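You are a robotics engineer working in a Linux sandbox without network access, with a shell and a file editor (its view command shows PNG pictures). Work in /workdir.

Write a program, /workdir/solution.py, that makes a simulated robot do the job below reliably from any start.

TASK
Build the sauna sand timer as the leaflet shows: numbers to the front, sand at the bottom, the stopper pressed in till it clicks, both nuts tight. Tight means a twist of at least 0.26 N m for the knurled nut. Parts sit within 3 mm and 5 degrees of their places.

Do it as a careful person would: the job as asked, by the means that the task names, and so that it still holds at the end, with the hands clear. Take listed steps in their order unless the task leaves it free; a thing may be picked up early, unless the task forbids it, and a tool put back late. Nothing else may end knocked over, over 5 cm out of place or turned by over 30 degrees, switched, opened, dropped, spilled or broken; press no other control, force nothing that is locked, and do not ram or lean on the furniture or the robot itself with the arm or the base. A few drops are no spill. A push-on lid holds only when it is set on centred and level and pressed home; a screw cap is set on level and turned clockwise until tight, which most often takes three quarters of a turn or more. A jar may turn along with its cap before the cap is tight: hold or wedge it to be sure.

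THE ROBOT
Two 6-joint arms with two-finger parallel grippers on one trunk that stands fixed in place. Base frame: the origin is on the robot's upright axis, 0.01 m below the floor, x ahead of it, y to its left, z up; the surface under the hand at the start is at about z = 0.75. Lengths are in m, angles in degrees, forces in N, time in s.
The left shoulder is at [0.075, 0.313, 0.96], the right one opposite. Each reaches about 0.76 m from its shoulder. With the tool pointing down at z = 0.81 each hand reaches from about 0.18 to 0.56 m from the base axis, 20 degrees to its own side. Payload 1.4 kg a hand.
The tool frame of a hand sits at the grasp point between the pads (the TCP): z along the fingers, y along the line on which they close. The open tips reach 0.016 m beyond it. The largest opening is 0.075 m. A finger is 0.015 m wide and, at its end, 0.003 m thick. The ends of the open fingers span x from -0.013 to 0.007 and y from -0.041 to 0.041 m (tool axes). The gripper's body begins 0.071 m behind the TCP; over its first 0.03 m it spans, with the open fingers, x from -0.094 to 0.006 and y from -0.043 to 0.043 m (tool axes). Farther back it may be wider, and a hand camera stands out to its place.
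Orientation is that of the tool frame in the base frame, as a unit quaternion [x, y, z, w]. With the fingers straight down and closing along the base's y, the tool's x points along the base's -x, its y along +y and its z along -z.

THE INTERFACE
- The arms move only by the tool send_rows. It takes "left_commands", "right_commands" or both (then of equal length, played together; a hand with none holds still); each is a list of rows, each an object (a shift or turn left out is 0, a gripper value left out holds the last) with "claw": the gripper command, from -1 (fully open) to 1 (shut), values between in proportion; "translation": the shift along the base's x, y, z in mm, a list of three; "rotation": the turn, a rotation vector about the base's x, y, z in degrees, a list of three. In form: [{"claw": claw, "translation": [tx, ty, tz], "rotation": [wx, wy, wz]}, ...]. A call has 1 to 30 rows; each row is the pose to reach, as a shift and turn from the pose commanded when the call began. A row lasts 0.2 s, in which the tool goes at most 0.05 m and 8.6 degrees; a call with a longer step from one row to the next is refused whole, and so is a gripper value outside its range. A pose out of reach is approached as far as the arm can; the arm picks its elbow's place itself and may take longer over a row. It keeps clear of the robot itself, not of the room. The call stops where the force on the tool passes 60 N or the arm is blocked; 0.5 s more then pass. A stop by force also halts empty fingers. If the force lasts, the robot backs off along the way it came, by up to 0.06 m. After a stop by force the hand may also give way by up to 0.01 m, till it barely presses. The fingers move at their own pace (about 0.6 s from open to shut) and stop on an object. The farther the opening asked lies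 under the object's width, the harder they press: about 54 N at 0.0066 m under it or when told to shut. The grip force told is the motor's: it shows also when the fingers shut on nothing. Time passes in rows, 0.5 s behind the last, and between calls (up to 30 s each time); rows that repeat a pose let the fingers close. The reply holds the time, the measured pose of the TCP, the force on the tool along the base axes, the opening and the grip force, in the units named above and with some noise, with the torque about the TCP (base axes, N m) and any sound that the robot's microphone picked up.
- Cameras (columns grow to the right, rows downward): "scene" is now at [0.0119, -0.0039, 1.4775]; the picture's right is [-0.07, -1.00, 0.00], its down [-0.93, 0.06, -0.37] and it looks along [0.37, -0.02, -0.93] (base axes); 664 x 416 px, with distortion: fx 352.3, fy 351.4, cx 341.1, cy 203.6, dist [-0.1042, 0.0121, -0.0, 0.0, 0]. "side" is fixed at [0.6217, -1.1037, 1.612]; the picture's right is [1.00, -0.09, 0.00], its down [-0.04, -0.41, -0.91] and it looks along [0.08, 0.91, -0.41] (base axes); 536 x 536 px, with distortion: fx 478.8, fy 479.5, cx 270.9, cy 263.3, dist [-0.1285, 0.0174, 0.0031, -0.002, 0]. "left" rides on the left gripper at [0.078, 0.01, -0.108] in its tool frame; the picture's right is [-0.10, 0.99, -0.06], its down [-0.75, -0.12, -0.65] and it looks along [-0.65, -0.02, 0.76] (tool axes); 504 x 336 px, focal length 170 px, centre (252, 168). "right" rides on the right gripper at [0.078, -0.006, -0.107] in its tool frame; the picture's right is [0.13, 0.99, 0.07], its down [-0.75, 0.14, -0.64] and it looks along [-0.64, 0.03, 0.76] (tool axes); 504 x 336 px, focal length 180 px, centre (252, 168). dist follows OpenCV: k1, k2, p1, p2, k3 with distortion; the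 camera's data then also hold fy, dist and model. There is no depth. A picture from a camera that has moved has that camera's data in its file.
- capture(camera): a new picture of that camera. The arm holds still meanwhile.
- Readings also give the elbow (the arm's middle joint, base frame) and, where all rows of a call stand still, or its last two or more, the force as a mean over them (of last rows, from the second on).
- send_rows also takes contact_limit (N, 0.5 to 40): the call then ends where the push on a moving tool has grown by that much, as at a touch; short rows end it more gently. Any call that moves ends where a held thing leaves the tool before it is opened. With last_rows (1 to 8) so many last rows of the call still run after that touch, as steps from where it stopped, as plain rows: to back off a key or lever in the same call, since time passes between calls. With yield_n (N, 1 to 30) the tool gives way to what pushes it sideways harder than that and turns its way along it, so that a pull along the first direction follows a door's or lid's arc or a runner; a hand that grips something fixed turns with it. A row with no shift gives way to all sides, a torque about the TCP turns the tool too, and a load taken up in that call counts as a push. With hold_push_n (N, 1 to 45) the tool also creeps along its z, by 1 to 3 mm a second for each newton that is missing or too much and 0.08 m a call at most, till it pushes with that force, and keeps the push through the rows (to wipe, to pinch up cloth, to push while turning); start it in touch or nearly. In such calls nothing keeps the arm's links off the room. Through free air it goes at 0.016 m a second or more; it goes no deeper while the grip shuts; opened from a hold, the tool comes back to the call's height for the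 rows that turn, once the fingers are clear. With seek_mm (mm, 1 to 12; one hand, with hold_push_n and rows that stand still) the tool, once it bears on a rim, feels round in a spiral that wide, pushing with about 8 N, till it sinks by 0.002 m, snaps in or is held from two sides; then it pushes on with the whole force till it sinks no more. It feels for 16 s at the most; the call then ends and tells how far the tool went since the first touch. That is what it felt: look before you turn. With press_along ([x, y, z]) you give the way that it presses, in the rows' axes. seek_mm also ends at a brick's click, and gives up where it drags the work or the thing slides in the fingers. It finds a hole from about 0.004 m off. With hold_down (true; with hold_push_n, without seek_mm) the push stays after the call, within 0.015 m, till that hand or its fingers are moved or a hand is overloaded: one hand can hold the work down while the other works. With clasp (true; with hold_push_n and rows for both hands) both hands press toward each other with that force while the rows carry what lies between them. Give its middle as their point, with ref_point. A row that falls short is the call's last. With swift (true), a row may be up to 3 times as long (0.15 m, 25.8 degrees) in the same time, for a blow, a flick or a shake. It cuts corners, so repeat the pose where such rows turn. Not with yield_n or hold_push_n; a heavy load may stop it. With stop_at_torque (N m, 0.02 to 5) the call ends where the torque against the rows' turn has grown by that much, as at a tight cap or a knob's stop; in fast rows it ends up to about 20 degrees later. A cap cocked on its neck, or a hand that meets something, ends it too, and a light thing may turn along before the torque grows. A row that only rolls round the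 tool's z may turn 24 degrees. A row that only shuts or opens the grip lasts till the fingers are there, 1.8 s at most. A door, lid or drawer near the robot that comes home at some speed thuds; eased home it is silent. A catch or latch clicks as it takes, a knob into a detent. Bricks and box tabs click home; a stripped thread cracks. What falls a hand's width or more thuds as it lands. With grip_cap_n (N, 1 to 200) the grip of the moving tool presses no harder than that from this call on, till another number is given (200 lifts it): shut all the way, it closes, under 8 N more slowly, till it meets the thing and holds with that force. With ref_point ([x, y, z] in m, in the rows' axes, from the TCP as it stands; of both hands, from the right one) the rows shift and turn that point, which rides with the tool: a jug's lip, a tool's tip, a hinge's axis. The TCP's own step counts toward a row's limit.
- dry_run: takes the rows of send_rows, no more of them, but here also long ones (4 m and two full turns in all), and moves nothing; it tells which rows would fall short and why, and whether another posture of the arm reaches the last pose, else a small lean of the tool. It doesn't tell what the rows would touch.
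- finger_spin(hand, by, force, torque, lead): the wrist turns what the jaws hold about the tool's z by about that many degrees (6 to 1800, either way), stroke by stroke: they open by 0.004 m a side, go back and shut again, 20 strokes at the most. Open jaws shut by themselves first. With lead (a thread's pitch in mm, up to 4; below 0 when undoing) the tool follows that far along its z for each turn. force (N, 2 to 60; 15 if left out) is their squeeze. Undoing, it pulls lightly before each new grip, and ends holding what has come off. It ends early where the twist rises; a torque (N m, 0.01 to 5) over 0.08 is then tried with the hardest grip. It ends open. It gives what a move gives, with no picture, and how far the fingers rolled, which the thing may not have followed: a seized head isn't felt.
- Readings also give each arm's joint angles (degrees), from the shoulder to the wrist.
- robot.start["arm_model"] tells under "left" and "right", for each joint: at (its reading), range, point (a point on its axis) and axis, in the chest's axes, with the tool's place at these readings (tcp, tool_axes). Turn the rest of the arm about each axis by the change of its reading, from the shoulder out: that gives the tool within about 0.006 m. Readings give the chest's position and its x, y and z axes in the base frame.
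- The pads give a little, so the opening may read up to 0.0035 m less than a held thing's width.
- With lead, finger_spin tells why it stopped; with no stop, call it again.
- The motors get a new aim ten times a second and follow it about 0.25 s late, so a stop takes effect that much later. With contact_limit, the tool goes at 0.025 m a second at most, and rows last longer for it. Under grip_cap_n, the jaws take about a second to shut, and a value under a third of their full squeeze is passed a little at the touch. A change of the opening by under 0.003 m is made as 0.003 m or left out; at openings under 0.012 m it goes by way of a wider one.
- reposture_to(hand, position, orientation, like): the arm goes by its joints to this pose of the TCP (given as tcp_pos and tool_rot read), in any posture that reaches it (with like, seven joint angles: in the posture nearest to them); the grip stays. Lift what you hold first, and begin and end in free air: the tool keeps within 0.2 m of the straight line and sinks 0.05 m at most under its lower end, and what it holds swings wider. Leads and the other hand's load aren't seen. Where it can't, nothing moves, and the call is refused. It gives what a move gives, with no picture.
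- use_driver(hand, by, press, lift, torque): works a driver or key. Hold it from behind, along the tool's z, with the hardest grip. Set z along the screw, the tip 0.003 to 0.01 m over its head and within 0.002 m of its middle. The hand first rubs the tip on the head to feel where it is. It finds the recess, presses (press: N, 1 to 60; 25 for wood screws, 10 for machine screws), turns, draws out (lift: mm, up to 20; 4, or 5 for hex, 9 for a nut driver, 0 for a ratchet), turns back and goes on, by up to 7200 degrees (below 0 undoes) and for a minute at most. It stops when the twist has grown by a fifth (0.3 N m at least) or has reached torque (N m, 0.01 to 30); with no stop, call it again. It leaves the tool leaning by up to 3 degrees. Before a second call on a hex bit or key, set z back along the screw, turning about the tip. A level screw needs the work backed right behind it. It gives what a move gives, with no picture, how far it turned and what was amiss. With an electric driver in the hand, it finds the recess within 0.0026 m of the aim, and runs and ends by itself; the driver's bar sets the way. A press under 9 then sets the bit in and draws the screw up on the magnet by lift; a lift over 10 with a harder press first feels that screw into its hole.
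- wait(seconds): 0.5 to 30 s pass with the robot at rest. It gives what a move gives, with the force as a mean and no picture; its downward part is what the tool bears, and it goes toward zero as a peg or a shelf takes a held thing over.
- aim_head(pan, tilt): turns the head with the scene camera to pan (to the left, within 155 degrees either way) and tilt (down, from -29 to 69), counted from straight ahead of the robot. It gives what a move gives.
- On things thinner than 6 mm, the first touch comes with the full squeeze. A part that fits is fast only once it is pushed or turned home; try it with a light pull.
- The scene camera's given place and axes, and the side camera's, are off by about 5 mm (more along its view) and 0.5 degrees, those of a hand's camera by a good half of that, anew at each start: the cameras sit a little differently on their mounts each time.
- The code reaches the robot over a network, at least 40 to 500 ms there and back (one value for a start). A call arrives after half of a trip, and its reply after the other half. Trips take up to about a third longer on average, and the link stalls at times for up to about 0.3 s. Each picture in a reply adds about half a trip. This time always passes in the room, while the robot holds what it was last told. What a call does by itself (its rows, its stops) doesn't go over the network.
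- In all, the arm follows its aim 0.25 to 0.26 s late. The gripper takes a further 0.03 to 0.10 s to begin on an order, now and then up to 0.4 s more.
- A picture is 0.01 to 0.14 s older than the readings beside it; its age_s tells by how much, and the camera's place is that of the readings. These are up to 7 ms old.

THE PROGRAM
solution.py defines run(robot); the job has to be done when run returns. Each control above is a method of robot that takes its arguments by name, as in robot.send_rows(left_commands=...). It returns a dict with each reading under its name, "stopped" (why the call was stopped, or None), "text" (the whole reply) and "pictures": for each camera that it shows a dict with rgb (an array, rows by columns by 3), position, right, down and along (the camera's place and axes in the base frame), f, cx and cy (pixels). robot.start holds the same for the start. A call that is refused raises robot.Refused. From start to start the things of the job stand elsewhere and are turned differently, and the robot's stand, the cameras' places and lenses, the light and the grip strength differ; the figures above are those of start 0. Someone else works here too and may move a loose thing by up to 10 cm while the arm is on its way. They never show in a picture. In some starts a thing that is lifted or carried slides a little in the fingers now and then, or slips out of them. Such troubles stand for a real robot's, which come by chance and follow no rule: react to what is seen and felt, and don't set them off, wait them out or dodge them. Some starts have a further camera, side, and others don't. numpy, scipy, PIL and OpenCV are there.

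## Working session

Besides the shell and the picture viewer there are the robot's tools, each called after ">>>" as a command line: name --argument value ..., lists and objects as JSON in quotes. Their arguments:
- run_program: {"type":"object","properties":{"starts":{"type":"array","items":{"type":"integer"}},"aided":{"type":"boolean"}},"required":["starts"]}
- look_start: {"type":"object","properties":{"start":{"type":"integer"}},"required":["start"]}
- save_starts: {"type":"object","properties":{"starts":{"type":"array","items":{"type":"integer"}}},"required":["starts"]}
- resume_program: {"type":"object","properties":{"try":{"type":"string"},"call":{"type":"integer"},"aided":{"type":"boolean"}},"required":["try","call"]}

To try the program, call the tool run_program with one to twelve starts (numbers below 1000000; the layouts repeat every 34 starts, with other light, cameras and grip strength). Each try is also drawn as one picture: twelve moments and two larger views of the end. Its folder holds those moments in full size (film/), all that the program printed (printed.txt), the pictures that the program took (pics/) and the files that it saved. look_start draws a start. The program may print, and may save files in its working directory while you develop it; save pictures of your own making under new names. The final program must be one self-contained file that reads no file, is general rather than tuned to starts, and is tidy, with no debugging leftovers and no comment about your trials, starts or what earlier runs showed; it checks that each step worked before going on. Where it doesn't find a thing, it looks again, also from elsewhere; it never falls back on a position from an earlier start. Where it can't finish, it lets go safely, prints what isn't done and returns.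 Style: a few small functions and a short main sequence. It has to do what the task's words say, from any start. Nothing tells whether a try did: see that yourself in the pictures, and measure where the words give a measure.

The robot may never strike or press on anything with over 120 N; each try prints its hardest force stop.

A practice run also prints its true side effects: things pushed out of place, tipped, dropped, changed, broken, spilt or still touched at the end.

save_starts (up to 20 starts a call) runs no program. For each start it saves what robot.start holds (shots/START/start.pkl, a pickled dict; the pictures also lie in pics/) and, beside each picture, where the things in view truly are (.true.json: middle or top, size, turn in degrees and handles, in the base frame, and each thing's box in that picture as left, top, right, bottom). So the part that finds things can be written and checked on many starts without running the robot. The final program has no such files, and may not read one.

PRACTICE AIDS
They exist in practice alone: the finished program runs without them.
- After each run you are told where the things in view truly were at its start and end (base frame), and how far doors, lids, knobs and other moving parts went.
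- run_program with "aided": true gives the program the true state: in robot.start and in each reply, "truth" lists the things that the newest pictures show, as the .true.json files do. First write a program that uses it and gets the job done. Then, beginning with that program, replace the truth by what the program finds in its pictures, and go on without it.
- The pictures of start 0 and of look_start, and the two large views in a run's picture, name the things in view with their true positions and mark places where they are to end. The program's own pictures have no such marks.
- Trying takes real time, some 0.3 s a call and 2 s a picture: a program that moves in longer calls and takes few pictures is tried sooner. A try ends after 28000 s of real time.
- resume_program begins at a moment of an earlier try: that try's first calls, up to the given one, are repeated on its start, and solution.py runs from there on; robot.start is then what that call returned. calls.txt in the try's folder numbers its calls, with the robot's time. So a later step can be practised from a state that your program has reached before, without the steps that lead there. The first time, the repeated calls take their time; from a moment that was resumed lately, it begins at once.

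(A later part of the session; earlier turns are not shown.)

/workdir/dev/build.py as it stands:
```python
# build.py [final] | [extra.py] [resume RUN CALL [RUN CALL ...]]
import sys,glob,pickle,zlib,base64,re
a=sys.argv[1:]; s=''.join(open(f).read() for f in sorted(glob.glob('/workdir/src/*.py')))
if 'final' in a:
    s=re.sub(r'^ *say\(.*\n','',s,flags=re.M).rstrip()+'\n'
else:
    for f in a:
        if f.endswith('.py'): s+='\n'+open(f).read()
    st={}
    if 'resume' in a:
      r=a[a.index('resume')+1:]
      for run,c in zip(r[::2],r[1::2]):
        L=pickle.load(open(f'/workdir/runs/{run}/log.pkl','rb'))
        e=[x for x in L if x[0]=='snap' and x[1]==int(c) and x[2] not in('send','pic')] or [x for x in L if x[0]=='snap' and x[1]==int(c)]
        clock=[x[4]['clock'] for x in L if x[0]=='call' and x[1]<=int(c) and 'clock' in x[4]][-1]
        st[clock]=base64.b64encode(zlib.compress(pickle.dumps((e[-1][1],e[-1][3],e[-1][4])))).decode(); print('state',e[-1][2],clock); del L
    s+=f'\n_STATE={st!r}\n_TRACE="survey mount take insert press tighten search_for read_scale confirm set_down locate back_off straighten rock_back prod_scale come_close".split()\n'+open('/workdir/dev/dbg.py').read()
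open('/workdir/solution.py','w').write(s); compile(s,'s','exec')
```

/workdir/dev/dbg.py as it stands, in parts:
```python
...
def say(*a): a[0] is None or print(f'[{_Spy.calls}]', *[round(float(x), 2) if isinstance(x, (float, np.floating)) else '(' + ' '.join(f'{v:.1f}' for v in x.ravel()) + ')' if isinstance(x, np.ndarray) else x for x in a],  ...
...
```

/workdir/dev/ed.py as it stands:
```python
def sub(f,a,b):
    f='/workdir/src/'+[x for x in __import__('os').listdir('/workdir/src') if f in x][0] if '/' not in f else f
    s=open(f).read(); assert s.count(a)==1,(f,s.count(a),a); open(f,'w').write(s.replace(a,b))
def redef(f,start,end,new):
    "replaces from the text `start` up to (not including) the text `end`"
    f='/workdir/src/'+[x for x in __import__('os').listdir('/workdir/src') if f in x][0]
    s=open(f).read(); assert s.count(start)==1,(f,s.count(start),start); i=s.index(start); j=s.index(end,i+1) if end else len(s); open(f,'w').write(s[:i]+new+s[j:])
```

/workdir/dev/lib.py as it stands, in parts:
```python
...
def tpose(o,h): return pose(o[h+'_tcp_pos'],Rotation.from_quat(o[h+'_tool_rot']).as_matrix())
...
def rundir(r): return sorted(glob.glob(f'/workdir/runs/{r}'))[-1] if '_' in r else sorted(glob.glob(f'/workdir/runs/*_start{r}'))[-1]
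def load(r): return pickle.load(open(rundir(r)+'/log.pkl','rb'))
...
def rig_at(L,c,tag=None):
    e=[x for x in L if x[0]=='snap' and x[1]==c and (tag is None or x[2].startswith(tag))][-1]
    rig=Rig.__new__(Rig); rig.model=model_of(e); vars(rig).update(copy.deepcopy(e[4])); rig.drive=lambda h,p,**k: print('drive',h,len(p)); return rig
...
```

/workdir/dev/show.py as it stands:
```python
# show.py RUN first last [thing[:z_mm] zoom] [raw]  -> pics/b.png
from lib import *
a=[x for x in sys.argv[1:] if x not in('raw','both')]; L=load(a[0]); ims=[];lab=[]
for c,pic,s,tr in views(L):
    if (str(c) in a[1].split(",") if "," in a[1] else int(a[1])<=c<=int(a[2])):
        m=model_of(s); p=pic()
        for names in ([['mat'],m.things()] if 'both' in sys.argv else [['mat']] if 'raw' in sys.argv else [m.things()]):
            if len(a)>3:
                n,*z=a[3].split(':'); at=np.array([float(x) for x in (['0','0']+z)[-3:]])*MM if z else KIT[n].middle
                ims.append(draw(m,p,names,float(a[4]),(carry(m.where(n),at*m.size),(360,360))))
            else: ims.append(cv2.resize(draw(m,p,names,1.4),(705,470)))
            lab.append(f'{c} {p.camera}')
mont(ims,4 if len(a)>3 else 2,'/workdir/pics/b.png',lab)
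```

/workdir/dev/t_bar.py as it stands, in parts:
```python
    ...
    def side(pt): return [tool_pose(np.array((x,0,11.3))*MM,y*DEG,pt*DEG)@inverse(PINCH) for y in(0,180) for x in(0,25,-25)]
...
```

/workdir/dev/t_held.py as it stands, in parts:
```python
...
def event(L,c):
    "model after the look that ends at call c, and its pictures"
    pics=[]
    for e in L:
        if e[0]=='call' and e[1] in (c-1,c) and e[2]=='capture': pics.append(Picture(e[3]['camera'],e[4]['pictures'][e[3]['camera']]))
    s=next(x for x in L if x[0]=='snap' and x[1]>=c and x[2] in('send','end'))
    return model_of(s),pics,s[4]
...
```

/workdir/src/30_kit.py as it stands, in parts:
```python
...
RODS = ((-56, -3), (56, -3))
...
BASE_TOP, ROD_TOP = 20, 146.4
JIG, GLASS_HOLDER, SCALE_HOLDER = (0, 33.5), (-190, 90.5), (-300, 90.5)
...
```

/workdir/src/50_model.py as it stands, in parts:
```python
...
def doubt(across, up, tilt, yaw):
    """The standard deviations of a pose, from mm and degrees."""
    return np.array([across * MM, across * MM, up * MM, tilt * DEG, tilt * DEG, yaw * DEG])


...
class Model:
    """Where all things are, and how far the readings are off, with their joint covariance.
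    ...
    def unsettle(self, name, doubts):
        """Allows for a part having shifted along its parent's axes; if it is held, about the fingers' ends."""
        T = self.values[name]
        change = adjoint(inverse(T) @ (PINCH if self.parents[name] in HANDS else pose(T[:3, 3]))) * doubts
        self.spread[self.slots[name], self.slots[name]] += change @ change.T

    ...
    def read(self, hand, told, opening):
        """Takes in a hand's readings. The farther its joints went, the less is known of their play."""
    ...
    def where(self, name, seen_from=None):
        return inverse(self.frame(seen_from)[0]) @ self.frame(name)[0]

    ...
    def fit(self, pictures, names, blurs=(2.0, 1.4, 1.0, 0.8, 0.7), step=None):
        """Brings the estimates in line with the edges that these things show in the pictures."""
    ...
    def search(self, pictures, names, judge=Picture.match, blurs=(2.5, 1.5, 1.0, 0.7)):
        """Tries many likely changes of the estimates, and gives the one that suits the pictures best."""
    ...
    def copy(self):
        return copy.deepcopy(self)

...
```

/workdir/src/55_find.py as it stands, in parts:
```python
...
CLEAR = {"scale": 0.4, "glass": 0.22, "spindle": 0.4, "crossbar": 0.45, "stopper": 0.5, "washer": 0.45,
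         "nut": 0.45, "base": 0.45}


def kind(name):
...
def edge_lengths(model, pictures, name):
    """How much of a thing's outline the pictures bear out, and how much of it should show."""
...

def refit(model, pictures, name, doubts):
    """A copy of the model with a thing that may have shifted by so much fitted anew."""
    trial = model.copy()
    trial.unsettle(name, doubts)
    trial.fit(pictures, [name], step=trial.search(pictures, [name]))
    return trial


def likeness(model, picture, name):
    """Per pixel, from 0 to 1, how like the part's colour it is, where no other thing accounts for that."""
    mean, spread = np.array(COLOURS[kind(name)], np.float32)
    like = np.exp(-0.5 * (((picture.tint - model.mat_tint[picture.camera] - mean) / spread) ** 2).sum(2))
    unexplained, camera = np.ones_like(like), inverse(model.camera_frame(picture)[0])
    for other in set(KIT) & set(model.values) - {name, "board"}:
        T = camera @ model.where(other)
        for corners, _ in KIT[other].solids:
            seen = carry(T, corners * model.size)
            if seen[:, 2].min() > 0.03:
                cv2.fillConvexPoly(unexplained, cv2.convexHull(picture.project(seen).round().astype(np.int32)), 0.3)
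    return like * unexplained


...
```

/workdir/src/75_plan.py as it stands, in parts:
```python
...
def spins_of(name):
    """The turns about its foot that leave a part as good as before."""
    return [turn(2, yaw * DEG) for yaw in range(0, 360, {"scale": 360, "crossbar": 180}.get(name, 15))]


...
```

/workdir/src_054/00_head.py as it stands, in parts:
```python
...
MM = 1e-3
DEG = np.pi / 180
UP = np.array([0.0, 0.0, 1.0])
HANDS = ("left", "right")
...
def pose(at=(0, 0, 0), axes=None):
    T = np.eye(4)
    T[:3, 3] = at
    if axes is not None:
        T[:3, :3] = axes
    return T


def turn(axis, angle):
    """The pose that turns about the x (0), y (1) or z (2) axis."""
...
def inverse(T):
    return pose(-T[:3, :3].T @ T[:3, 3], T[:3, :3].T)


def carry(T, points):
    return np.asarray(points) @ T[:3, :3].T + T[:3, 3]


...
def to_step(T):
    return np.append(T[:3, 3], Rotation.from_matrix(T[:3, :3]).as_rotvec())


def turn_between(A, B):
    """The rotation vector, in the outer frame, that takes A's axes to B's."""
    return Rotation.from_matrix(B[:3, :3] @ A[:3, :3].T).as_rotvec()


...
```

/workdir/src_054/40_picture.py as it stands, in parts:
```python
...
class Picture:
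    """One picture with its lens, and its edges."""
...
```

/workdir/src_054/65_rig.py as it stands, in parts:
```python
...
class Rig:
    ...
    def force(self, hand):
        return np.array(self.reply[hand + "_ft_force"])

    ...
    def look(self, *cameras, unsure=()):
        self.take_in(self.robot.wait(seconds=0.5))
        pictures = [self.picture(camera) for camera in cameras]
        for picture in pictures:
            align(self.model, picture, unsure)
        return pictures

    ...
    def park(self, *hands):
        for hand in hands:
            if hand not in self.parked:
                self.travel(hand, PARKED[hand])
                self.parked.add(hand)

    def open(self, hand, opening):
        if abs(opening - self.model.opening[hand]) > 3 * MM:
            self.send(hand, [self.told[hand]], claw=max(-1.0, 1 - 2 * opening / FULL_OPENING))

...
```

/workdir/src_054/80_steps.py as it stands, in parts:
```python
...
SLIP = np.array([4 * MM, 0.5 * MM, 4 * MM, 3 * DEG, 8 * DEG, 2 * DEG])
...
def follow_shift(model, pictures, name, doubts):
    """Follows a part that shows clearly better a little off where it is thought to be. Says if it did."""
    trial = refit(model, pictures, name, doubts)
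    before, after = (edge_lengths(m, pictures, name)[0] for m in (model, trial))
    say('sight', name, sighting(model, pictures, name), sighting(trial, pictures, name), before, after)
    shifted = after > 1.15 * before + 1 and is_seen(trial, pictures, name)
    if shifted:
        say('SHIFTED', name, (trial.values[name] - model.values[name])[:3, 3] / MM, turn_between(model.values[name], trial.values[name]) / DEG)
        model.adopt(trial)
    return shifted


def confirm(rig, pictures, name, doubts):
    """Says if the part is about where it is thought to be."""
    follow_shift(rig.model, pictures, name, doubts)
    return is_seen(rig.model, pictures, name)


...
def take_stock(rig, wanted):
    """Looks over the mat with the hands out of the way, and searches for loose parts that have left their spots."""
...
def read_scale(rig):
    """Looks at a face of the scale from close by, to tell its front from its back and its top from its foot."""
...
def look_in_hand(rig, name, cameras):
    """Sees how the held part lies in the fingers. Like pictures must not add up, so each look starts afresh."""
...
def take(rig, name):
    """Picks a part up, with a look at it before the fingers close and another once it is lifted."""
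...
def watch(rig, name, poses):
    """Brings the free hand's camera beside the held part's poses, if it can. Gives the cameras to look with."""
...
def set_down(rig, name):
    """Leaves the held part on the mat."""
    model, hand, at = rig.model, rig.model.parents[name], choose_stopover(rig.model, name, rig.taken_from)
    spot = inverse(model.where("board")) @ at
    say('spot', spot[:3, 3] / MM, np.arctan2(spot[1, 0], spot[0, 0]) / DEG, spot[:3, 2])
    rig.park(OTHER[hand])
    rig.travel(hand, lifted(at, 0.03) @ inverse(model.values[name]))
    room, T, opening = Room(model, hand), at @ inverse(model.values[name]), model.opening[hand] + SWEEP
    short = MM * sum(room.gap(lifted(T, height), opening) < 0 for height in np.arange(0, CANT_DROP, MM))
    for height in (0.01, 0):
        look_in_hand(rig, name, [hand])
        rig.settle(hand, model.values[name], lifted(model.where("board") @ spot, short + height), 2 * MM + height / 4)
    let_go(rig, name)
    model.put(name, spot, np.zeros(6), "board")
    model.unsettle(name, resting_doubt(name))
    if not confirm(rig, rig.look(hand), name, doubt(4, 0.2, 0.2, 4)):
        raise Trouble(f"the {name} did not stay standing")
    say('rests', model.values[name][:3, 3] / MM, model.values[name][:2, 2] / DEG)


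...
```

```bash
cd /workdir/dev; export OMP_NUM_THREADS=1 OPENBLAS_NUM_THREADS=1; cp -r ../src ../src_055; (N=1 python t_plan.py $(seq 0 16) > /tmp/p0a &  N=1 python t_plan.py $(seq 17 33) > /tmp/p0b; wait)
cat > /tmp/e.py <<'E'
from ed import *
redef('plan','def resting_spots','    if name == "crossbar":\n        on_rails','''def leaning_spots(model):
    """The scale topples unless it leans on something that can't: a rod, or the glass in its holder."""
    def against(post, distance, lean):
        return [post @ turn(2, yaw * DEG) @ pose((0, side * distance * MM * model.size, 0.3 * MM))
                @ turn(0, side * lean * DEG) for yaw in range(0, 360, 15) for side in (1, -1)]

    rods = [pose(np.array((*rod, BASE_TOP)) * MM * model.size) for rod in RODS]
    glass = model.where("board") @ pose(np.array((*GLASS_HOLDER, 0)) * MM * model.size)
    return ([("base", model.where("base") @ at) for rod in rods for at in against(rod, 22, 7) if abs(at[0, 3]) < 0.063]
            + [("glass", at) for at in against(glass, 42, 13)])


def resting_spots(model, name):
    """Free spots where the part can be left for a while."""
    board, spots = model.where("board"), []
    if name == "scale":
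        spots += leaning_spots(model)
    else:
        spots += [(None, board @ pose(at) @ turn(2, yaw * DEG))
                  for at in FREE_MAT for yaw in range(0, 360 // len(spins_of(name)), 30)]
''')
E
PYTHONPATH=. python /tmp/e.py;  (N=1 python t_plan.py $(seq 0 16) > /tmp/p1a &  N=1 python t_plan.py $(seq 17 33) > /tmp/p1b; wait); paste <(cat /tmp/p0a /tmp/p0b) <(cat /tmp/p1a /tmp/p1b)
```

```text
 0 sc:l39/66f 0s	 0 sc:l39/66f 0s
 1 sc:l28/50>-204,90>r81/26 6s	 1 sc:l13/50>-33,90>r42/18 7s
 2 sc:l88/82 0s	 2 sc:l88/82 0s
 3 sc:l20/50>-195,-100>l56/66 5s	 3 sc:l19/42>-32,90>r56/18 9s
 4 sc:l28/58>-134,71>r80/18 5s	 4 sc:l13/42>-32,90>r36/18 9s
 5 sc:l29/58>-131,83>r82/18 6s	 5 sc:l24/50>-33,90>r68/18 8s
 6 sc:l28/58>-134,83>r80/18 5s	 6 sc:FAIL 4s
 7 sc:l29/58>-155,77>r82/18 6s	 7 sc:l4/34>-33,90>r12/18 10s
 8 sc:l38/74f 0s	 8 sc:l38/74f 0s
 9 sc:l29/66>-142,66>r83/18 4s	 9 sc:l1/58>-43,150>l2/26>32,90>r5/26 19s
10 sc:l28/50>-234,92>r81/18 3s	10 sc:l28/50>-33,90>r80/18 9s
11 sc:l28/58>-191,72>r81/18 6s	11 sc:l28/50>-33,90>r80/18 11s
12 sc:l29/50>-143,74>r83/18 5s	12 sc:l3/58>-34,75>r36/26 8s
13 sc:l84/66f 0s	13 sc:l84/66f 0s
14 sc:l29/58>-151,62>r84/18 5s	14 sc:l19/42>-32,90>r54/18 9s
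15 sc:l84/66f 0s	15 sc:l84/66f 0s
16 sc:l28/50>-240,88>r81/18 5s	16 sc:l28/50>-35,105>r81/26 10s
17 sc:l27/50>-155,90>r78/18 4s	17 sc:l7/50>62,150>r23/50>32,-75>l65/26 18s
18 sc:l28/50>-208,78>r81/18 3s	18 sc:l28/50>-32,90>r80/18 11s
19 sc:l28/66>-138,82>r80/18 4s	19 sc:l28/50>-34,90>r80/18 10s
20 sc:l71/58f 0s	20 sc:l71/58f 0s
21 sc:l28/58>-210,86>r80/26 4s	21 sc:l28/50>-35,105>r79/26 9s
22 sc:l13/50>-240,90>r83/26 4s	22 sc:FAIL 3s
23 sc:l28/50>-235,105>r80/18 6s	23 sc:l20/26>-33,105>r58/26 8s
24 sc:l59/66f 0s	24 sc:l59/66f 0s
25 sc:l16/50>-143,-92>l45/58 4s	25 sc:l20/34>33,105>r63/34 9s
26 sc:l84/66f 0s	26 sc:l84/66f 0s
27 sc:l29/50>-200,81>r82/18 5s	27 sc:l7/50>-32,90>r20/18 12s
28 sc:l62/42 0s	28 sc:l62/42 0s
29 sc:l59/50 0s	29 sc:l59/50 0s
30 sc:l84/66f 0s	30 sc:l84/66f 0s
31 sc:l28/50>-241,102>r80/18 6s	31 sc:l3/42>-59,165>r11/26>-33,-75>l30/10 17s
32 sc:l28/50>-152,101>r80/18 5s	32 sc:l7/50>-60,165>l23/26>34,105>r65/34 16s
33 sc:l83/74f 0s	33 sc:l83/74f 0s
```

```bash
cd /workdir/dev; export OMP_NUM_THREADS=1 OPENBLAS_NUM_THREADS=1; cp ../src_055/75_plan.py ../src/75_plan.py
cat > mk_held.py <<'E'
# collects two-camera looks at the held scale
from lib import *
from t_held import event
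out=[]
for d in sorted(glob.glob('/workdir/runs/0[45]*_start*')):
    r=os.path.basename(d)
    if r<'045' or not os.path.exists(d+'/log.pkl'): continue
    txt=open(d+'/log.txt').read()
    segs=re.findall(r'> insert scale\n(.*?)(placed|doesn)',txt,re.S)
    if not segs: continue
    L=load(r)
    for seg,end in segs:
        calls=[(int(m[1]),seg[m.end():].count('] tap')) for m in re.finditer(r'\[(\d+)\] held',seg)]
        for c,taps in calls:
            m,pics,dd=event(L,c)
            if len(pics)==2: out.append((r,c,taps,end,vars(m),[(e[3]['camera'],e[4]['pictures'][e[3]['camera']]) for e in L if e[0]=='call' and e[1] in(c-1,c)],dd['grasp']))
    del L
pickle.dump(out,open('/tmp/held.pkl','wb')); print(len(out))
E
python mk_held.py
cat > t_held2.py <<'E'
from lib import *
np.set_printoptions(precision=1,suppress=True,linewidth=200)
D=pickle.load(open('/tmp/held.pkl','rb')); n='scale'; rng=np.random.default_rng(0)
part=int(sys.argv[1]); D=D[:len(D)//2] if part==0 else D[len(D)//2:]
for r,c,taps,end,v,shots,grasp in D:
    m=Model(); vars(m).update(v); pics=[Picture(*s) for s in shots]; P=inverse(m.where(n))
    loose=m.copy(); loose.unsettle(n,SLIP*(1,1,1,1,1,1.5)); s0=loose.search(pics,[n]); out=[]
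    for i in range(40):
        t=loose.copy(); st=s0.copy()*(i%2); st[t.slots[n]]+=rng.normal(size=6)*np.array([0,3*MM,0,1.5*DEG,0,4*DEG])*(i>1)
        t.fit(pics,[n],step=st); out.append((edge_lengths(t,pics,n)[0],t))
    out.sort(key=score_of,reverse=True); b=out[0][1]; d=to_step(inverse(m.where(n,'base'))@b.where(n,'base'))
    far=lambda t:np.abs(to_step(inverse(b.where(n))@t.where(n))/[1.5*MM,1.2*MM,3*MM,1.5*DEG,2*DEG,2*DEG]).max()>1
    print(r,c,taps,end,'pitch %.0f'%(np.arcsin(-m.values[n][2,2])/DEG),'%.0f -> %.0f'%(edge_lengths(m,pics,n)[0],out[0][0]),d[:3]/MM,d[3:]/DEG,'hits',sum(not far(t) for _,t in out),'next %.0f'%next((s for s,t in out if far(t)),0),flush=True)
E
python t_held2.py 0 > /tmp/o1 & python t_held2.py 1 > /tmp/o2; wait; cat /tmp/o1 /tmp/o2
```

```text
40
045_start46 79 1 placed pitch 10 123 -> 123 [ 0. -0.  0.] [-0.1 -0.   0.5] hits 30 next 110
045_start46 83 1 placed pitch 11 115 -> 119 [-0.1  0.3 -0.1] [0.3 0.1 0.6] hits 19 next 117
045_start47 46 7 placed pitch 67 77 -> 79 [-0.1 -0.1  0.2] [-0.1 -0.2 -0.1] hits 16 next 69
045_start47 50 7 placed pitch 66 74 -> 82 [-0.4  0.8  0.7] [ 0.2 -0.3  1.4] hits 16 next 74
045_start47 63 1 placed pitch 67 75 -> 79 [-0.   0.1  0.4] [-0.1 -0.4  0.3] hits 17 next 72
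046_start49 70 1 placed pitch 67 53 -> 54 [ 1.1  0.3 -0.4] [ 0.1 -0.2  0.5] hits 9 next 53
046_start49 74 1 placed pitch 68 54 -> 55 [-2.7  7.7 -1.2] [4.4 2.4 0.9] hits 1 next 54
048_start40 80 8 placed pitch 27 100 -> 102 [ 0.1  0.3 -0. ] [ 0.1 -0.1 -0.2] hits 35 next 89
048_start40 84 8 placed pitch 27 94 -> 94 [-0.1  0.  -0. ] [-0.4  0.1  0.3] hits 25 next 93
048_start40 112 2 placed pitch 27 98 -> 100 [-0.1  0.3 -0.1] [-0.4  0.1  1.1] hits 15 next 97
048_start80 77 1 placed pitch 9 122 -> 122 [-0.2  0.9 -0. ] [0.4 0.1 1.2] hits 6 next 110
048_start80 81 1 placed pitch 9 125 -> 126 [ 0.   0.  -0.2] [0.2 0.  0.2] hits 20 next 112
050_start50 297 1 placed pitch -85 12 -> 27 [-1.1  1.8 -7.2] [ 6.  -4.2 -4.2] hits 5 next 27
050_start50 301 1 placed pitch -85 13 -> 28 [-1.   0.8 -7.9] [ 6.5 -6.5 -7.5] hits 4 next 25
051_start37 108 1 placed pitch 14 86 -> 90 [-0.   2.9  0.3] [ 0.4 -0.1  5.8] hits 10 next 89
051_start37 112 1 placed pitch 14 96 -> 97 [-0.1  0.1 -0.1] [0.  0.1 0.2] hits 7 next 96
051_start38 79 1 placed pitch 11 113 -> 115 [-0.  -0.5  0.1] [-0.2 -0.  -1.1] hits 19 next 106
051_start38 83 1 placed pitch 11 112 -> 118 [0.  0.3 1.2] [-0.4 -0.1  0. ] hits 23 next 106
051_start39 74 4 placed pitch 59 76 -> 82 [ 0.2  1.  -1.3] [ 1.  -0.3 -1.2] hits 12 next 78
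051_start39 79 4 placed pitch 59 84 -> 84 [ 0.  -0.1  0.1] [ 0.1 -0.1  0.3] hits 5 next 84
051_start41 77 1 placed pitch 19 107 -> 107 [-0.  -0.1  0. ] [ 0.1  0.  -0.5] hits 29 next 105
051_start41 81 1 placed pitch 19 108 -> 110 [ 0.   0.9 -0. ] [0.3 0.1 2.7] hits 15 next 110
055_start114 77 30 doesn pitch 10 110 -> 117 [ 0.8 -2.6 -0.5] [-0.3 -0.4  5.5] hits 4 next 114
055_start114 81 30 doesn pitch 10 105 -> 120 [ 0.9 -2.6  0.4] [-0.5 -0.4  6.7] hits 4 next 112
055_start114 105 24 doesn pitch 10 100 -> 115 [ 0.8 -2.8  0.7] [-0.5 -0.2  7.1] hits 5 next 111
055_start114 126 18 doesn pitch 9 109 -> 119 [ 0.6 -2.3 -0.7] [-0.  -0.1  4.2] hits 11 next 112
055_start114 143 12 doesn pitch 9 111 -> 120 [ 0.7 -2.7 -0.2] [-0.5 -0.3  4.5] hits 4 next 115
055_start114 162 6 doesn pitch 9 104 -> 118 [ 0.8 -2.7  0.6] [-0.6 -0.3  6.3] hits 7 next 108
055_start37 80 30 doesn pitch 13 85 -> 91 [ 0.5 -1.3  0.6] [ 0.4 -0.1  7.8] hits 12 next 89
055_start37 84 30 doesn pitch 13 82 -> 90 [ 0.5 -1.6  0.4] [ 0.5 -0.2  6.8] hits 21 next 84
055_start37 110 24 doesn pitch 13 84 -> 90 [ 0.3 -1.4  0.4] [ 0.5 -0.   5.7] hits 26 next 85
055_start37 136 18 doesn pitch 13 82 -> 89 [ 0.6 -1.9  0.3] [ 0.3 -0.1  6.6] hits 19 next 86
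055_start37 160 12 doesn pitch 13 83 -> 94 [ 0.5 -1.4 -0.4] [ 0.5 -0.3  4.8] hits 22 next 92
055_start37 187 6 doesn pitch 13 81 -> 91 [ 0.5 -1.2  0.5] [ 0.4 -0.1  7.6] hits 22 next 86
055_start37 298 1 placed pitch 17 92 -> 91 [ 0.  -0.   0.1] [-0.1 -0.   0.9] hits 39 next 86
055_start37 302 1 placed pitch 17 98 -> 97 [ 0.  -0.1  0.1] [-0.1 -0.   0.6] hits 40 next 0
055_start73 82 2 placed pitch 51 72 -> 72 [0. 0. 0.] [ 0.2 -0.   0.4] hits 22 next 71
055_start73 89 2 placed pitch 50 67 -> 70 [0.2 1.1 0.4] [ 1.2 -0.2  1.8] hits 19 next 69
055_start74 82 1 placed pitch 26 97 -> 100 [0.1 1.4 0.3] [-0.4 -0.1  4.8] hits 1 next 99
055_start74 87 1 placed pitch 27 97 -> 101 [-0.1 -0.1  0. ] [-0.1  0.1  0.3] hits 19 next 92
```

```bash
cd /workdir/dev; export OMP_NUM_THREADS=1 OPENBLAS_NUM_THREADS=1
cat > /tmp/e.py <<'E'
from ed import *
redef('plan','def resting_spots','    if name == "crossbar":\n        on_rails','''def resting_spots(model, name):
    """Free spots where the part can be left for a while."""
    board = model.where("board")
    spots = [(None, board @ pose(at) @ turn(2, yaw * DEG))
             for at in FREE_MAT for yaw in range(0, 360 // len(spins_of(name)), 30)]
''')
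redef('find','def refit','def likeness','''def refit(model, pictures, name, doubts):
    """A copy of the model with a thing that may have shifted by so much fitted anew.

    The scale's long edges lie so close that one is easily taken for another, so it is tried from many poses.
    """
    loose, trials = model.copy(), []
    loose.unsettle(name, doubts)
    found = loose.search(pictures, [name])
    for count in range(40 if name == "scale" else 1):
        trial, step = loose.copy(), found * (count % 2 == 0)
        step[model.slots[name]] += DICE.normal(size=6) * (0, 3 * MM, 0, 1.5 * DEG, 0, 4 * DEG) * (count > 1)
        trial.fit(pictures, [name], step=step)
        turned = np.linalg.norm(turn_between(model.values[name], trial.values[name]))
        trials.append((edge_lengths(trial, pictures, name)[0] - turned / (5 * DEG), trial))
    return max(trials, key=score_of)[1]


''')
sub('find','''         "nut": 0.45, "base": 0.45}
''','''         "nut": 0.45, "base": 0.45}
DICE = np.random.default_rng(0)
''')
sub('steps','after > 1.15 * before + 1 and','after > (1.05 if name == "scale" else 1.15) * before + 1 and')
sub('steps','''    for height in (0.01, 0):
        look_in_hand(rig, name, [hand])
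''','''    cameras = watch(rig, name, [at]) if name == "scale" else [hand]
    for height in (0.01, 0.004, 0):
        look_in_hand(rig, name, cameras)
''')
sub('steps','''    """Leaves the held part on the mat."""''','''    """Leaves the held part on the mat. The scale has to be plumb for that, so it is watched from the side."""''')
sub('steps','''    if not confirm(rig, rig.look(hand), name, doubt(4, 0.2, 0.2, 4)):''','''    if not confirm(rig, rig.look(*cameras), name, doubt(4, 0.2, 0.2, 4)):''')
E
PYTHONPATH=. python /tmp/e.py;  (N=1 python t_plan.py $(seq 0 16) > /tmp/p1a &  N=1 python t_plan.py $(seq 17 33) > /tmp/p1b; wait); paste <(cat /tmp/p0a /tmp/p0b) <(cat /tmp/p1a /tmp/p1b)
```

```text
 0 sc:l39/66f 0s	 0 sc:l39/66f 0s
 1 sc:l28/50>-204,90>r81/26 6s	 1 sc:l29/58>-150,60>r84/18 20s
 2 sc:l88/82 0s	 2 sc:l88/82 0s
 3 sc:l20/50>-195,-100>l56/66 5s	 3 sc:l27/50>100,90>r78/18 22s
 4 sc:l28/58>-134,71>r80/18 5s	 4 sc:l28/58>-100,60>r80/18 20s
 5 sc:l29/58>-131,83>r82/18 6s	 5 sc:l29/50>-0,60>r82/18 20s
 6 sc:l28/58>-134,83>r80/18 5s	 6 sc:l29/50>-150,60>r82/18 18s
 7 sc:l29/58>-155,77>r82/18 6s	 7 sc:l29/58>-100,60>r84/18 18s
 8 sc:l38/74f 0s	 8 sc:l38/74f 0s
 9 sc:l29/66>-142,66>r83/18 4s	 9 sc:l29/50>-100,60>r83/18 18s
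10 sc:l28/50>-234,92>r81/18 3s	10 sc:l28/50>-100,90>r81/18 23s
11 sc:l28/58>-191,72>r81/18 6s	11 sc:l28/74>-100,90>r81/18 22s
12 sc:l29/50>-143,74>r83/18 5s	12 sc:l29/66>-150,60>r83/18 20s
13 sc:l84/66f 0s	13 sc:l84/66f 0s
14 sc:l29/58>-151,62>r84/18 5s	14 sc:l29/50>-150,60>r84/18 20s
15 sc:l84/66f 0s	15 sc:l84/66f 0s
16 sc:l28/50>-240,88>r81/18 5s	16 sc:l31/58>-100,60>r87/82 21s
17 sc:l27/50>-155,90>r78/18 4s	17 sc:l27/50>0,90>r78/18 20s
18 sc:l28/50>-208,78>r81/18 3s	18 sc:l28/50>-100,90>r81/18 20s
19 sc:l28/66>-138,82>r80/18 4s	19 sc:l30/50>50,150>l84/66f 20s
20 sc:l71/58f 0s	20 sc:l71/58f 0s
21 sc:l28/58>-210,86>r80/26 4s	21 sc:l28/50>100,90>r80/26 21s
22 sc:l13/50>-240,90>r83/26 4s	22 sc:l13/50>-100,90>r83/26 18s
23 sc:l28/50>-235,105>r80/18 6s	23 sc:l28/50>-150,90>r80/18 19s
24 sc:l59/66f 0s	24 sc:l59/66f 0s
25 sc:l16/50>-143,-92>l45/58 4s	25 sc:l28/42>50,90>r80/18 19s
26 sc:l84/66f 0s	26 sc:l84/66f 0s
27 sc:l29/50>-200,81>r82/18 5s	27 sc:l29/66>-100,60>r82/18 20s
28 sc:l62/42 0s	28 sc:l62/42 0s
29 sc:l59/50 0s	29 sc:l59/50 0s
30 sc:l84/66f 0s	30 sc:l84/66f 0s
31 sc:l28/50>-241,102>r80/18 6s	31 sc:l28/50>-150,90>r81/18 21s
32 sc:l28/50>-152,101>r80/18 5s	32 sc:l28/50>-100,90>r81/18 22s
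33 sc:l83/74f 0s	33 sc:l83/74f 0s
```

```bash
cd /workdir/dev; cat > s1.py <<'E'
MINUTES = 12; TROUBLES = 1; SKIP = [2, 3, 4, 5, 6, 7, 8, 9, 10, 11]
_grips, _spot = [], []
_cg, _cs = choose_grip, choose_stopover
def choose_grip(model, name):
    _grips.append(_cg(model, name) if len(_grips) < 2 else _grips[0] if len(_grips) % 3 != 1 else _grips[1]); return _grips[-1]
def choose_stopover(model, name, last):
    _spot.append(_spot[0] if _spot else _cs(model, name, last)); return _spot[-1]
_lg = let_go
def _true(rig, tag):
    t = [x for x in _LOG if x[0] == 'call' and x[2] == 'capture'][-1][4].get('truth') or []
    say(tag, [(x['centre'], x['yaw'], x['tilt']) for x in t if 'scale' in x['name']], 'model lean', np.arcsin(rig.model.where('scale', 'board')[2, :2]) / DEG)
def let_go(rig, name):
    _true(rig, 'BEFORE'); say('foot', rig.model.where(name, 'board')[:3, 3] / MM, rig.force(rig.model.parents[name])); _lg(rig, name)
def mount(rig, name):
    take_stock(rig, name); read_scale(rig)
    for i in range(7):
        take(rig, name); _true(rig, 'TAKEN')
        try: set_down(rig, name)
        finally: _true(rig, 'AFTER')
        rig.park(*HANDS)
    raise RuntimeError('done')
E
python build.py s1.py
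```

```text
(no output)
```

>>> run_program --starts '[43,56,114,37]' --aided true

```text
start 43: the program ran to its end; ended at 340 s after 154 calls; force stops 0; side effects: none; picture: runs/056_start43/film.png
truly, at the start (base frame, m): minute scale middle [0.558, 0.365, 0.815], turned 99.0 degrees; sand glass middle [0.575, 0.256, 0.82], turned -147.0 degrees; spindle middle [0.407, 0.352, 0.81], turned 20.0 degrees; spindle middle [0.439, 0.219, 0.81], turned -105.0 degrees; timer crossbar middle [0.655, -0.197, 0.775], turned -101.0 degrees; timer washer middle [0.554, -0.183, 0.77], turned -74.0 degrees; timer washer middle [0.567, -0.252, 0.77], turned -86.0 degrees; rubber stopper middle [0.492, -0.105, 0.771], turned -174.0 degrees; knurled nut middle [0.475, -0.154, 0.769], turned -72.0 degrees; knurled nut middle [0.472, -0.271, 0.769], turned -176.0 degrees
truly, at the end (base frame, m): minute scale middle [0.406, -0.015, 0.762], turned -21.0 degrees; sand glass middle [0.575, 0.256, 0.82], turned -147.0 degrees; spindle middle [0.407, 0.352, 0.81], turned 20.0 degrees; spindle middle [0.439, 0.219, 0.81], turned -105.0 degrees; timer crossbar middle [0.655, -0.197, 0.775], turned -101.0 degrees; timer washer middle [0.554, -0.183, 0.77], turned -74.0 degrees; timer washer middle [0.567, -0.252, 0.77], turned -86.0 degrees; rubber stopper middle [0.492, -0.105, 0.771], turned -174.0 degrees; knurled nut middle [0.475, -0.154, 0.769], turned -72.0 degrees; knurled nut middle [0.472, -0.271, 0.769], turned -176.0 degrees; sand timer kit board middle [0.517, 0.054, 0.769], turned -81.0 degrees; timer base middle [0.549, 0.059, 0.833], turned -81.0 degrees; sauna pail kit board middle [0.512, 0.053, 0.492], turned -81.0 degrees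; timer leaflet middle [0.837, 0.13, 0.881], turned -70.0 degrees
Scale: the scale did not stay standing.
Scale: the left hand has no clear way.
.get('TROUBLES', 2): raise RuntimeError('cap')
                                                                                                             ^^^^^^^^^^^^^^^^^^^^^^^^^
RuntimeError: cap

start 56: the program ran to its end; ended at 368 s after 149 calls; force stops 0; side effects: none; picture: runs/056_start56/film.png
truly, at the start (base frame, m): minute scale middle [0.669, 0.215, 0.807], turned 83.0 degrees; sand glass middle [0.656, 0.106, 0.812], turned 65.0 degrees; spindle middle [0.521, 0.244, 0.802], turned 66.0 degrees; spindle middle [0.51, 0.146, 0.802], turned -67.0 degrees; timer crossbar middle [0.595, -0.316, 0.767], turned 59.0 degrees; timer washer middle [0.517, -0.308, 0.762], turned 68.0 degrees; timer washer middle [0.509, -0.378, 0.762], turned -96.0 degrees; rubber stopper middle [0.479, -0.175, 0.764], turned -176.0 degrees; knurled nut middle [0.455, -0.287, 0.761], turned -112.0 degrees; knurled nut middle [0.436, -0.361, 0.761], turned -130.0 degrees
truly, at the end (base frame, m): minute scale middle [0.471, 0.099, 0.755], turned 176.0 degrees; sand glass middle [0.656, 0.106, 0.812], turned 65.0 degrees; spindle middle [0.521, 0.244, 0.802], turned 66.0 degrees; spindle middle [0.51, 0.146, 0.802], turned -67.0 degrees; timer crossbar middle [0.595, -0.316, 0.767], turned 59.0 degrees; timer washer middle [0.517, -0.308, 0.762], turned 68.0 degrees; timer washer middle [0.509, -0.378, 0.762], turned -96.0 degrees; rubber stopper middle [0.479, -0.175, 0.764], turned -176.0 degrees; knurled nut middle [0.455, -0.287, 0.761], turned -112.0 degrees; knurled nut middle [0.436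, -0.361, 0.761], turned -130.0 degrees; sand timer kit board middle [0.544, -0.072, 0.761], turned -97.0 degrees; timer base middle [0.577, -0.075, 0.825], turned -97.0 degrees; dowel cap middle [0.431, -0.092, 0.491], turned -97.0 degrees; dowel cap middle [0.439, -0.026, 0.491], turned -97.0 degrees; pale stave middle [0.467, 0.088, 0.538], turned -7.0 degrees; dark stave middle [0.473, 0.141, 0.538], turned -7.0 degrees
Scale: the scale did not stay standing.
Scale: the scale did not stay standing.
.get('TROUBLES', 2): raise RuntimeError('cap')
                                                                                                             ^^^^^^^^^^^^^^^^^^^^^^^^^
RuntimeError: cap

start 114: the program ran to its end; ended at 241 s after 90 calls; force stops 0; side effects: timer scale is still touched; picture: runs/056_start114/film.png
truly, at the start (base frame, m): minute scale middle [0.554, 0.362, 0.811], turned 99.0 degrees; sand glass middle [0.571, 0.255, 0.816], turned 73.0 degrees; spindle middle [0.399, 0.344, 0.806], turned -130.0 degrees; spindle middle [0.438, 0.215, 0.806], turned -127.0 degrees; timer crossbar middle [0.634, -0.139, 0.772], turned 102.0 degrees; timer washer middle [0.552, -0.175, 0.768], turned 118.0 degrees; timer washer middle [0.565, -0.243, 0.768], turned 98.0 degrees; rubber stopper middle [0.516, -0.108, 0.769], turned -38.0 degrees; knurled nut middle [0.458, -0.16, 0.766], turned -44.0 degrees; knurled nut middle [0.469, -0.244, 0.766], turned -160.0 degrees
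truly, at the end (base frame, m): minute scale middle [0.388, 0.082, 0.785], turned -18.0 degrees; sand glass middle [0.571, 0.255, 0.816], turned 73.0 degrees; spindle middle [0.399, 0.344, 0.806], turned -130.0 degrees; spindle middle [0.438, 0.215, 0.806], turned -127.0 degrees; timer crossbar middle [0.634, -0.139, 0.772], turned 102.0 degrees; timer washer middle [0.552, -0.175, 0.768], turned 118.0 degrees; timer washer middle [0.565, -0.243, 0.768], turned 98.0 degrees; rubber stopper middle [0.516, -0.108, 0.769], turned -38.0 degrees; knurled nut middle [0.458, -0.16, 0.766], turned -44.0 degrees; knurled nut middle [0.469, -0.244, 0.766], turned -160.0 degrees; sand timer kit board middle [0.514, 0.057, 0.766], turned -81.0 degrees; timer base middle [0.546, 0.062, 0.829], turned -81.0 degrees; sauna pail kit board middle [0.509, 0.056, 0.49], turned -81.0 degrees
Scale: the scale did not stay standing.
Scale: the right hand has no clear way.
.get('TROUBLES', 2): raise RuntimeError('cap')
                                                                                                             ^^^^^^^^^^^^^^^^^^^^^^^^^
RuntimeError: cap

start 37: the program ran to its end; ended at 508 s after 189 calls; force stops 0; side effects: none; picture: runs/056_start37/film.png
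truly, at the start (base frame, m): minute scale middle [0.596, 0.372, 0.811], turned 86.0 degrees; sand glass middle [0.591, 0.27, 0.815], turned 57.0 degrees; spindle middle [0.476, 0.381, 0.806], turned 88.0 degrees; spindle middle [0.443, 0.274, 0.806], turned 76.0 degrees; timer crossbar middle [0.566, -0.108, 0.774], turned -57.0 degrees; timer washer middle [0.483, -0.123, 0.769], turned 92.0 degrees; timer washer middle [0.479, -0.189, 0.769], turned 62.0 degrees; rubber stopper middle [0.456, -0.002, 0.77], turned -92.0 degrees; knurled nut middle [0.414, -0.134, 0.768], turned -28.0 degrees; knurled nut middle [0.397, -0.17, 0.768], turned 163.0 degrees
truly, at the end (base frame, m): minute scale middle [0.412, 0.163, 0.762], turned 177.0 degrees; sand glass middle [0.591, 0.27, 0.815], turned 57.0 degrees; spindle middle [0.476, 0.381, 0.806], turned 88.0 degrees; spindle middle [0.443, 0.274, 0.806], turned 76.0 degrees; timer crossbar middle [0.566, -0.108, 0.774], turned -57.0 degrees; timer washer middle [0.483, -0.123, 0.769], turned 92.0 degrees; timer washer middle [0.479, -0.189, 0.769], turned 62.0 degrees; rubber stopper middle [0.456, -0.002, 0.77], turned -92.0 degrees; knurled nut middle [0.414, -0.134, 0.768], turned -28.0 degrees; knurled nut middle [0.397, -0.17, 0.768], turned 163.0 degrees; sand timer kit board middle [0.497, 0.099, 0.768], turned -94.0 degrees; timer base middle [0.527, 0.097, 0.828], turned -94.0 degrees; timer leaflet middle [0.819, 0.183, 0.881], turned -107.0 degrees; sauna pail kit board middle [0.492, 0.1, 0.492], turned -94.0 degrees
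Scale: the scale did not stay standing.
Scale: the scale did not stay standing.
.get('TROUBLES', 2): raise RuntimeError('cap')
                                                                                                             ^^^^^^^^^^^^^^^^^^^^^^^^^
RuntimeError: cap
```

```bash
cd /workdir/runs; for d in 056_*; do echo $d; grep -h "BEFORE\|AFTER\|view\|!\|foot\|Error" $d/log.txt | cut -c1-90 | tr '\n' ' ' | sed 's/\[[0-9]*\] view/\nview/g; s/model lean//g'; echo; done
```

```text
056_start114

view 1.37 [51] BEFORE [([0.41, 0.142, 0.815], -18.0, 0)]  (0.2 0.1) [51] foot (-99.6 -89.4 -0.7) (-0.1 -0.8 1.5) [56] ! set_down scale the scale did not stay standing [56] AFTER [([0.392, 0.087, 0.76], -18.0, 90)]  (-0.0 -0.0) [56] ! mount scale the scale did not stay standing [90] ! set_down scale the right hand has no clear way [90] AFTER [([0.388, 0.082, 0.785], -18.0, 89)]  (0.5 88.0) [90] ! mount scale the right hand has no clear way     if time.time() - _T0 > 60 * globals().get('MINUTES', 45) or _TROUBLES[0] > globals().g RuntimeError: cap 
056_start37

view 0.84 [51] BEFORE [([0.409, 0.107, 0.814], -8.0, 1)]  (0.2 0.1) [51] foot (0.5 -89.9 -0.3) (-0.2 -0.1 0.4) [56] ! set_down scale the scale did not stay standing [56] AFTER [([0.401, 0.053, 0.762], -7.0, 90)]  (8.2 4.6) [56] ! mount scale the scale did not stay standing 
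view 2.54 [112] BEFORE [([0.41, 0.105, 0.818], 176.0, 179)]  (-0.4 0.0) [112] foot (-1.2 -89.9 5.4) (0.7 0.3 0.0) [117] AFTER [([0.406, 0.105, 0.809], 177.0, 180)]  (0.9 0.9) 
view 0.98 [148] BEFORE [([0.408, 0.105, 0.811], 176.0, 179)]  (0.2 -0.0) [148] foot (-0.0 -88.6 -1.2) (0.5 0.0 1.0) [153] AFTER [([0.408, 0.107, 0.809], 175.0, 180)]  (-0.1 -1.3) 
view 0.96 [184] BEFORE [([0.409, 0.106, 0.809], 177.0, 179)]  (-0.1 0.2) [184] foot (-1.9 -88.4 -0.9) (-1.2 0.5 1.9) [189] ! set_down scale the scale did not stay standing [189] AFTER [([0.412, 0.163, 0.762], 177.0, 90)]  (0.0 0.0) [189] ! mount scale the scale did not stay standing     if time.time() - _T0 > 60 * globals().get('MINUTES', 45) or _TROUBLES[0] > globals().g RuntimeError: cap 
056_start43

view 1.36 [51] BEFORE [([0.428, 0.04, 0.816], -21.0, 0)]  (-0.2 0.1) [51] foot (-0.1 -89.4 0.1) (0.3 0.9 2.4) [56] AFTER [([0.429, 0.041, 0.813], -20.0, 1)]  (0.1 -1.6) 
view 2.88 [88] BEFORE [([0.427, 0.038, 0.816], -20.0, 0)]  (0.0 -0.0) [88] foot (-0.2 -90.1 1.1) (0.9 0.0 1.1) [93] AFTER [([0.427, 0.04, 0.813], -20.0, 1)]  (0.3 -1.4) 
view 1.37 [124] BEFORE [([0.427, 0.039, 0.817], -21.0, 0)]  (-0.2 0.3) [124] foot (-0.4 -91.4 -0.2) (-1.1 0.7 1.5) [129] ! set_down scale the scale did not stay standing [129] AFTER [([0.406, -0.015, 0.762], -21.0, 90)]  (5.2 5.6) [129] ! mount scale the scale did not stay standing [154] ! take scale the left hand has no clear way [154] ! mount scale the left hand has no clear way     if time.time() - _T0 > 60 * globals().get('MINUTES', 45) or _TROUBLES[0] > globals().g RuntimeError: cap 
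056_start56

view 1.42 [50] BEFORE [([0.467, 0.04, 0.811], -9.0, 1)]  (-0.0 0.1) [50] foot (-100.5 -89.3 0.3) (0.3 0.3 0.5) [55] ! set_down scale the scale did not stay standing [55] AFTER [([0.457, -0.015, 0.755], -10.0, 90)]  (-2.4 0.8) [55] ! mount scale the scale did not stay standing 
view 2.68 [109] BEFORE [([0.465, 0.04, 0.819], 174.0, 180)]  (-0.1 -0.0) [109] foot (-100.8 -90.3 9.2) (0.0 -0.1 0.6) [114] AFTER [([0.465, 0.041, 0.805], 174.0, 180)]  (0.1 0.4) 
view 2.02 [144] BEFORE [([0.466, 0.039, 0.811], 173.0, 179)]  (0.3 0.1) [144] foot (-100.6 -89.4 2.3) (-0.1 -0.3 1.2) [149] ! set_down scale the scale did not stay standing [149] AFTER [([0.471, 0.099, 0.755], 176.0, 90)]  (0.0 3.4) [149] ! mount scale the scale did not stay standing     if time.time() - _T0 > 60 * globals().get('MINUTES', 45) or _TROUBLES[0] > globals().g RuntimeError: cap 
```

```bash
cd /workdir/dev; export OMP_NUM_THREADS=1 OPENBLAS_NUM_THREADS=1; grep -n -A12 "def open\|def shut" ../src_045/65_rig.py | head -40; cat > x9.py <<'E'
from lib import *
np.set_printoptions(precision=1,suppress=True,linewidth=200)
for r in sys.argv[1:]:
    L=load(r); txt=open(rundir(r)+'/log.txt').read(); C={e[1]:e for e in L if e[0]=='call'}
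    for c,res in re.findall(r'\[(\d+)\] BEFORE.*?AFTER \[\(\[.*?\], \S+ (\d+)',txt,re.S):
        c=int(c); e=C[c+1]; h=[k for k in e[3] if 'commands' in k][0].split('_')[0]
        m=rig_at(L,c).model; S=m.where('scale')[:3,:3]; H=m.where(h)
        f=S[:,1]*np.sign(S[:,1]@H[:3,2]); R=np.array([f,np.cross(UP,f),UP])
        P=[tpose(C[c+i][4],h) for i in range(3)]
        print(r[4:],c,h,'pitch %.0f'%(np.arcsin(-H[2,2])/DEG),'tilt',res,'cmd',R@e[3][h+'_commands'][-1]['translation'],'open moved',R@(P[1]-P[0])[:3,3]/MM,R@turn_between(P[0],P[1])/DEG,'rise',R@(P[2]-P[1])[:3,3]/MM,[C[c+i][4][h+'_gripper_width'] for i in range(2)],'top in hand',carry(inverse(H)@m.where('scale'),UP*.106*m.size*(S[2,2]>0))/MM)
E
python x9.py 056_start43 056_start56 056_start114 056_start37; python show.py 056_start114 "48,49,55,56," 0
```

```text
160:    def open(self, hand, opening):
161-        if abs(opening - self.model.opening[hand]) > 3 * MM:
162-            self.send(hand, [self.aim[hand]], claw=max(-1.0, 1 - 2 * opening / FULL_OPENING))
163-
164:    def shut(self, hand, squeeze):
165-        self.send(hand, [self.aim[hand]], claw=1.0, grip_cap_n=squeeze)
166-
167-
start43 51 left pitch 68 tilt 1 cmd [-0.4  2.   7.2] open moved [-0.3  0.1  0.3] [0.2 0.  0. ] rise [-1.4 -0.7 36.2] [0.0491, 0.0652] top in hand [-4.5  0.1 -0.4]
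start43 88 right pitch 25 tilt 1 cmd [ 0.1 -1.7  6.1] open moved [-0.1 -0.3  0.3] [0. 0. 0.] rise [-2.3  1.  36.7] [0.0491, 0.0733] top in hand [-7.1  0.4  2.3]
start43 124 left pitch 66 tilt 90 cmd [-0.3  1.3  6.3] open moved [-0.4  0.3  0.5] [-0.  -0.   0.2] rise [-1.8 -2.9 34.9] [0.0491, 0.0652] top in hand [-4.9  0.1  0.1]
start56 50 left pitch 54 tilt 90 cmd [-0.8  2.7  8.4] open moved [-0.6  0.4  0.5] [0. 0. 0.] rise [-1.7 -2.4 34.6] [0.0493, 0.0653] top in hand [-6.6  0.   0. ]
start56 109 left pitch 31 tilt 180 cmd [-1.2  3.2  9.3] open moved [-0.9  0.3  0.4] [0.1 0.1 0. ] rise [-1.  -2.4 75.6] [0.049, 0.073] top in hand [-48.9  -0.1 -11.4]
start56 144 left pitch 50 tilt 90 cmd [-0.5  2.7  8.6] open moved [-0.5  0.3  0.5] [ 0.1 -0.1  0. ] rise [-1.5 -2.3 34.4] [0.0493, 0.0653] top in hand [-6.5  0.3  0.1]
start114 51 left pitch 59 tilt 90 cmd [0.2 2.  5.6] open moved [-0.6  0.1  0.1] [0.1 0.1 0. ] rise [ 0.4 -1.8 32.8] [0.0481, 0.0641] top in hand [-3.5 -0.1  3.1]
start37 51 left pitch 52 tilt 90 cmd [0.6 1.7 5.8] open moved [-0.2  0.1  0. ] [ 0.  -0.2  0. ] rise [-1.3 -3.1 38.4] [0.0456, 0.0696] top in hand [-4.2  0.6  1.1]
start37 112 left pitch 40 tilt 180 cmd [-0.8  0.7  5.7] open moved [-0.8  0.4  0. ] [0.  0.  0.1] rise [-0.3 -2.6 78.4] [0.0451, 0.0612] top in hand [ 43.5  -0.2 -16.7]
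start37 148 left pitch 50 tilt 180 cmd [0.6 1.9 6.4] open moved [-0.2  0.2  0. ] [0. 0. 0.] rise [-0.9 -2.9 32.8] [0.0454, 0.0613] top in hand [-3.9  0.1  3.9]
start37 184 left pitch 49 tilt 90 cmd [0.3 0.8 7. ] open moved [-0.1 -0.   0. ] [-0.  -0.1 -0.1] rise [-0.4 -1.2 36.6] [0.0454, 0.0694] top in hand [-5.1  0.4  3.5]
```

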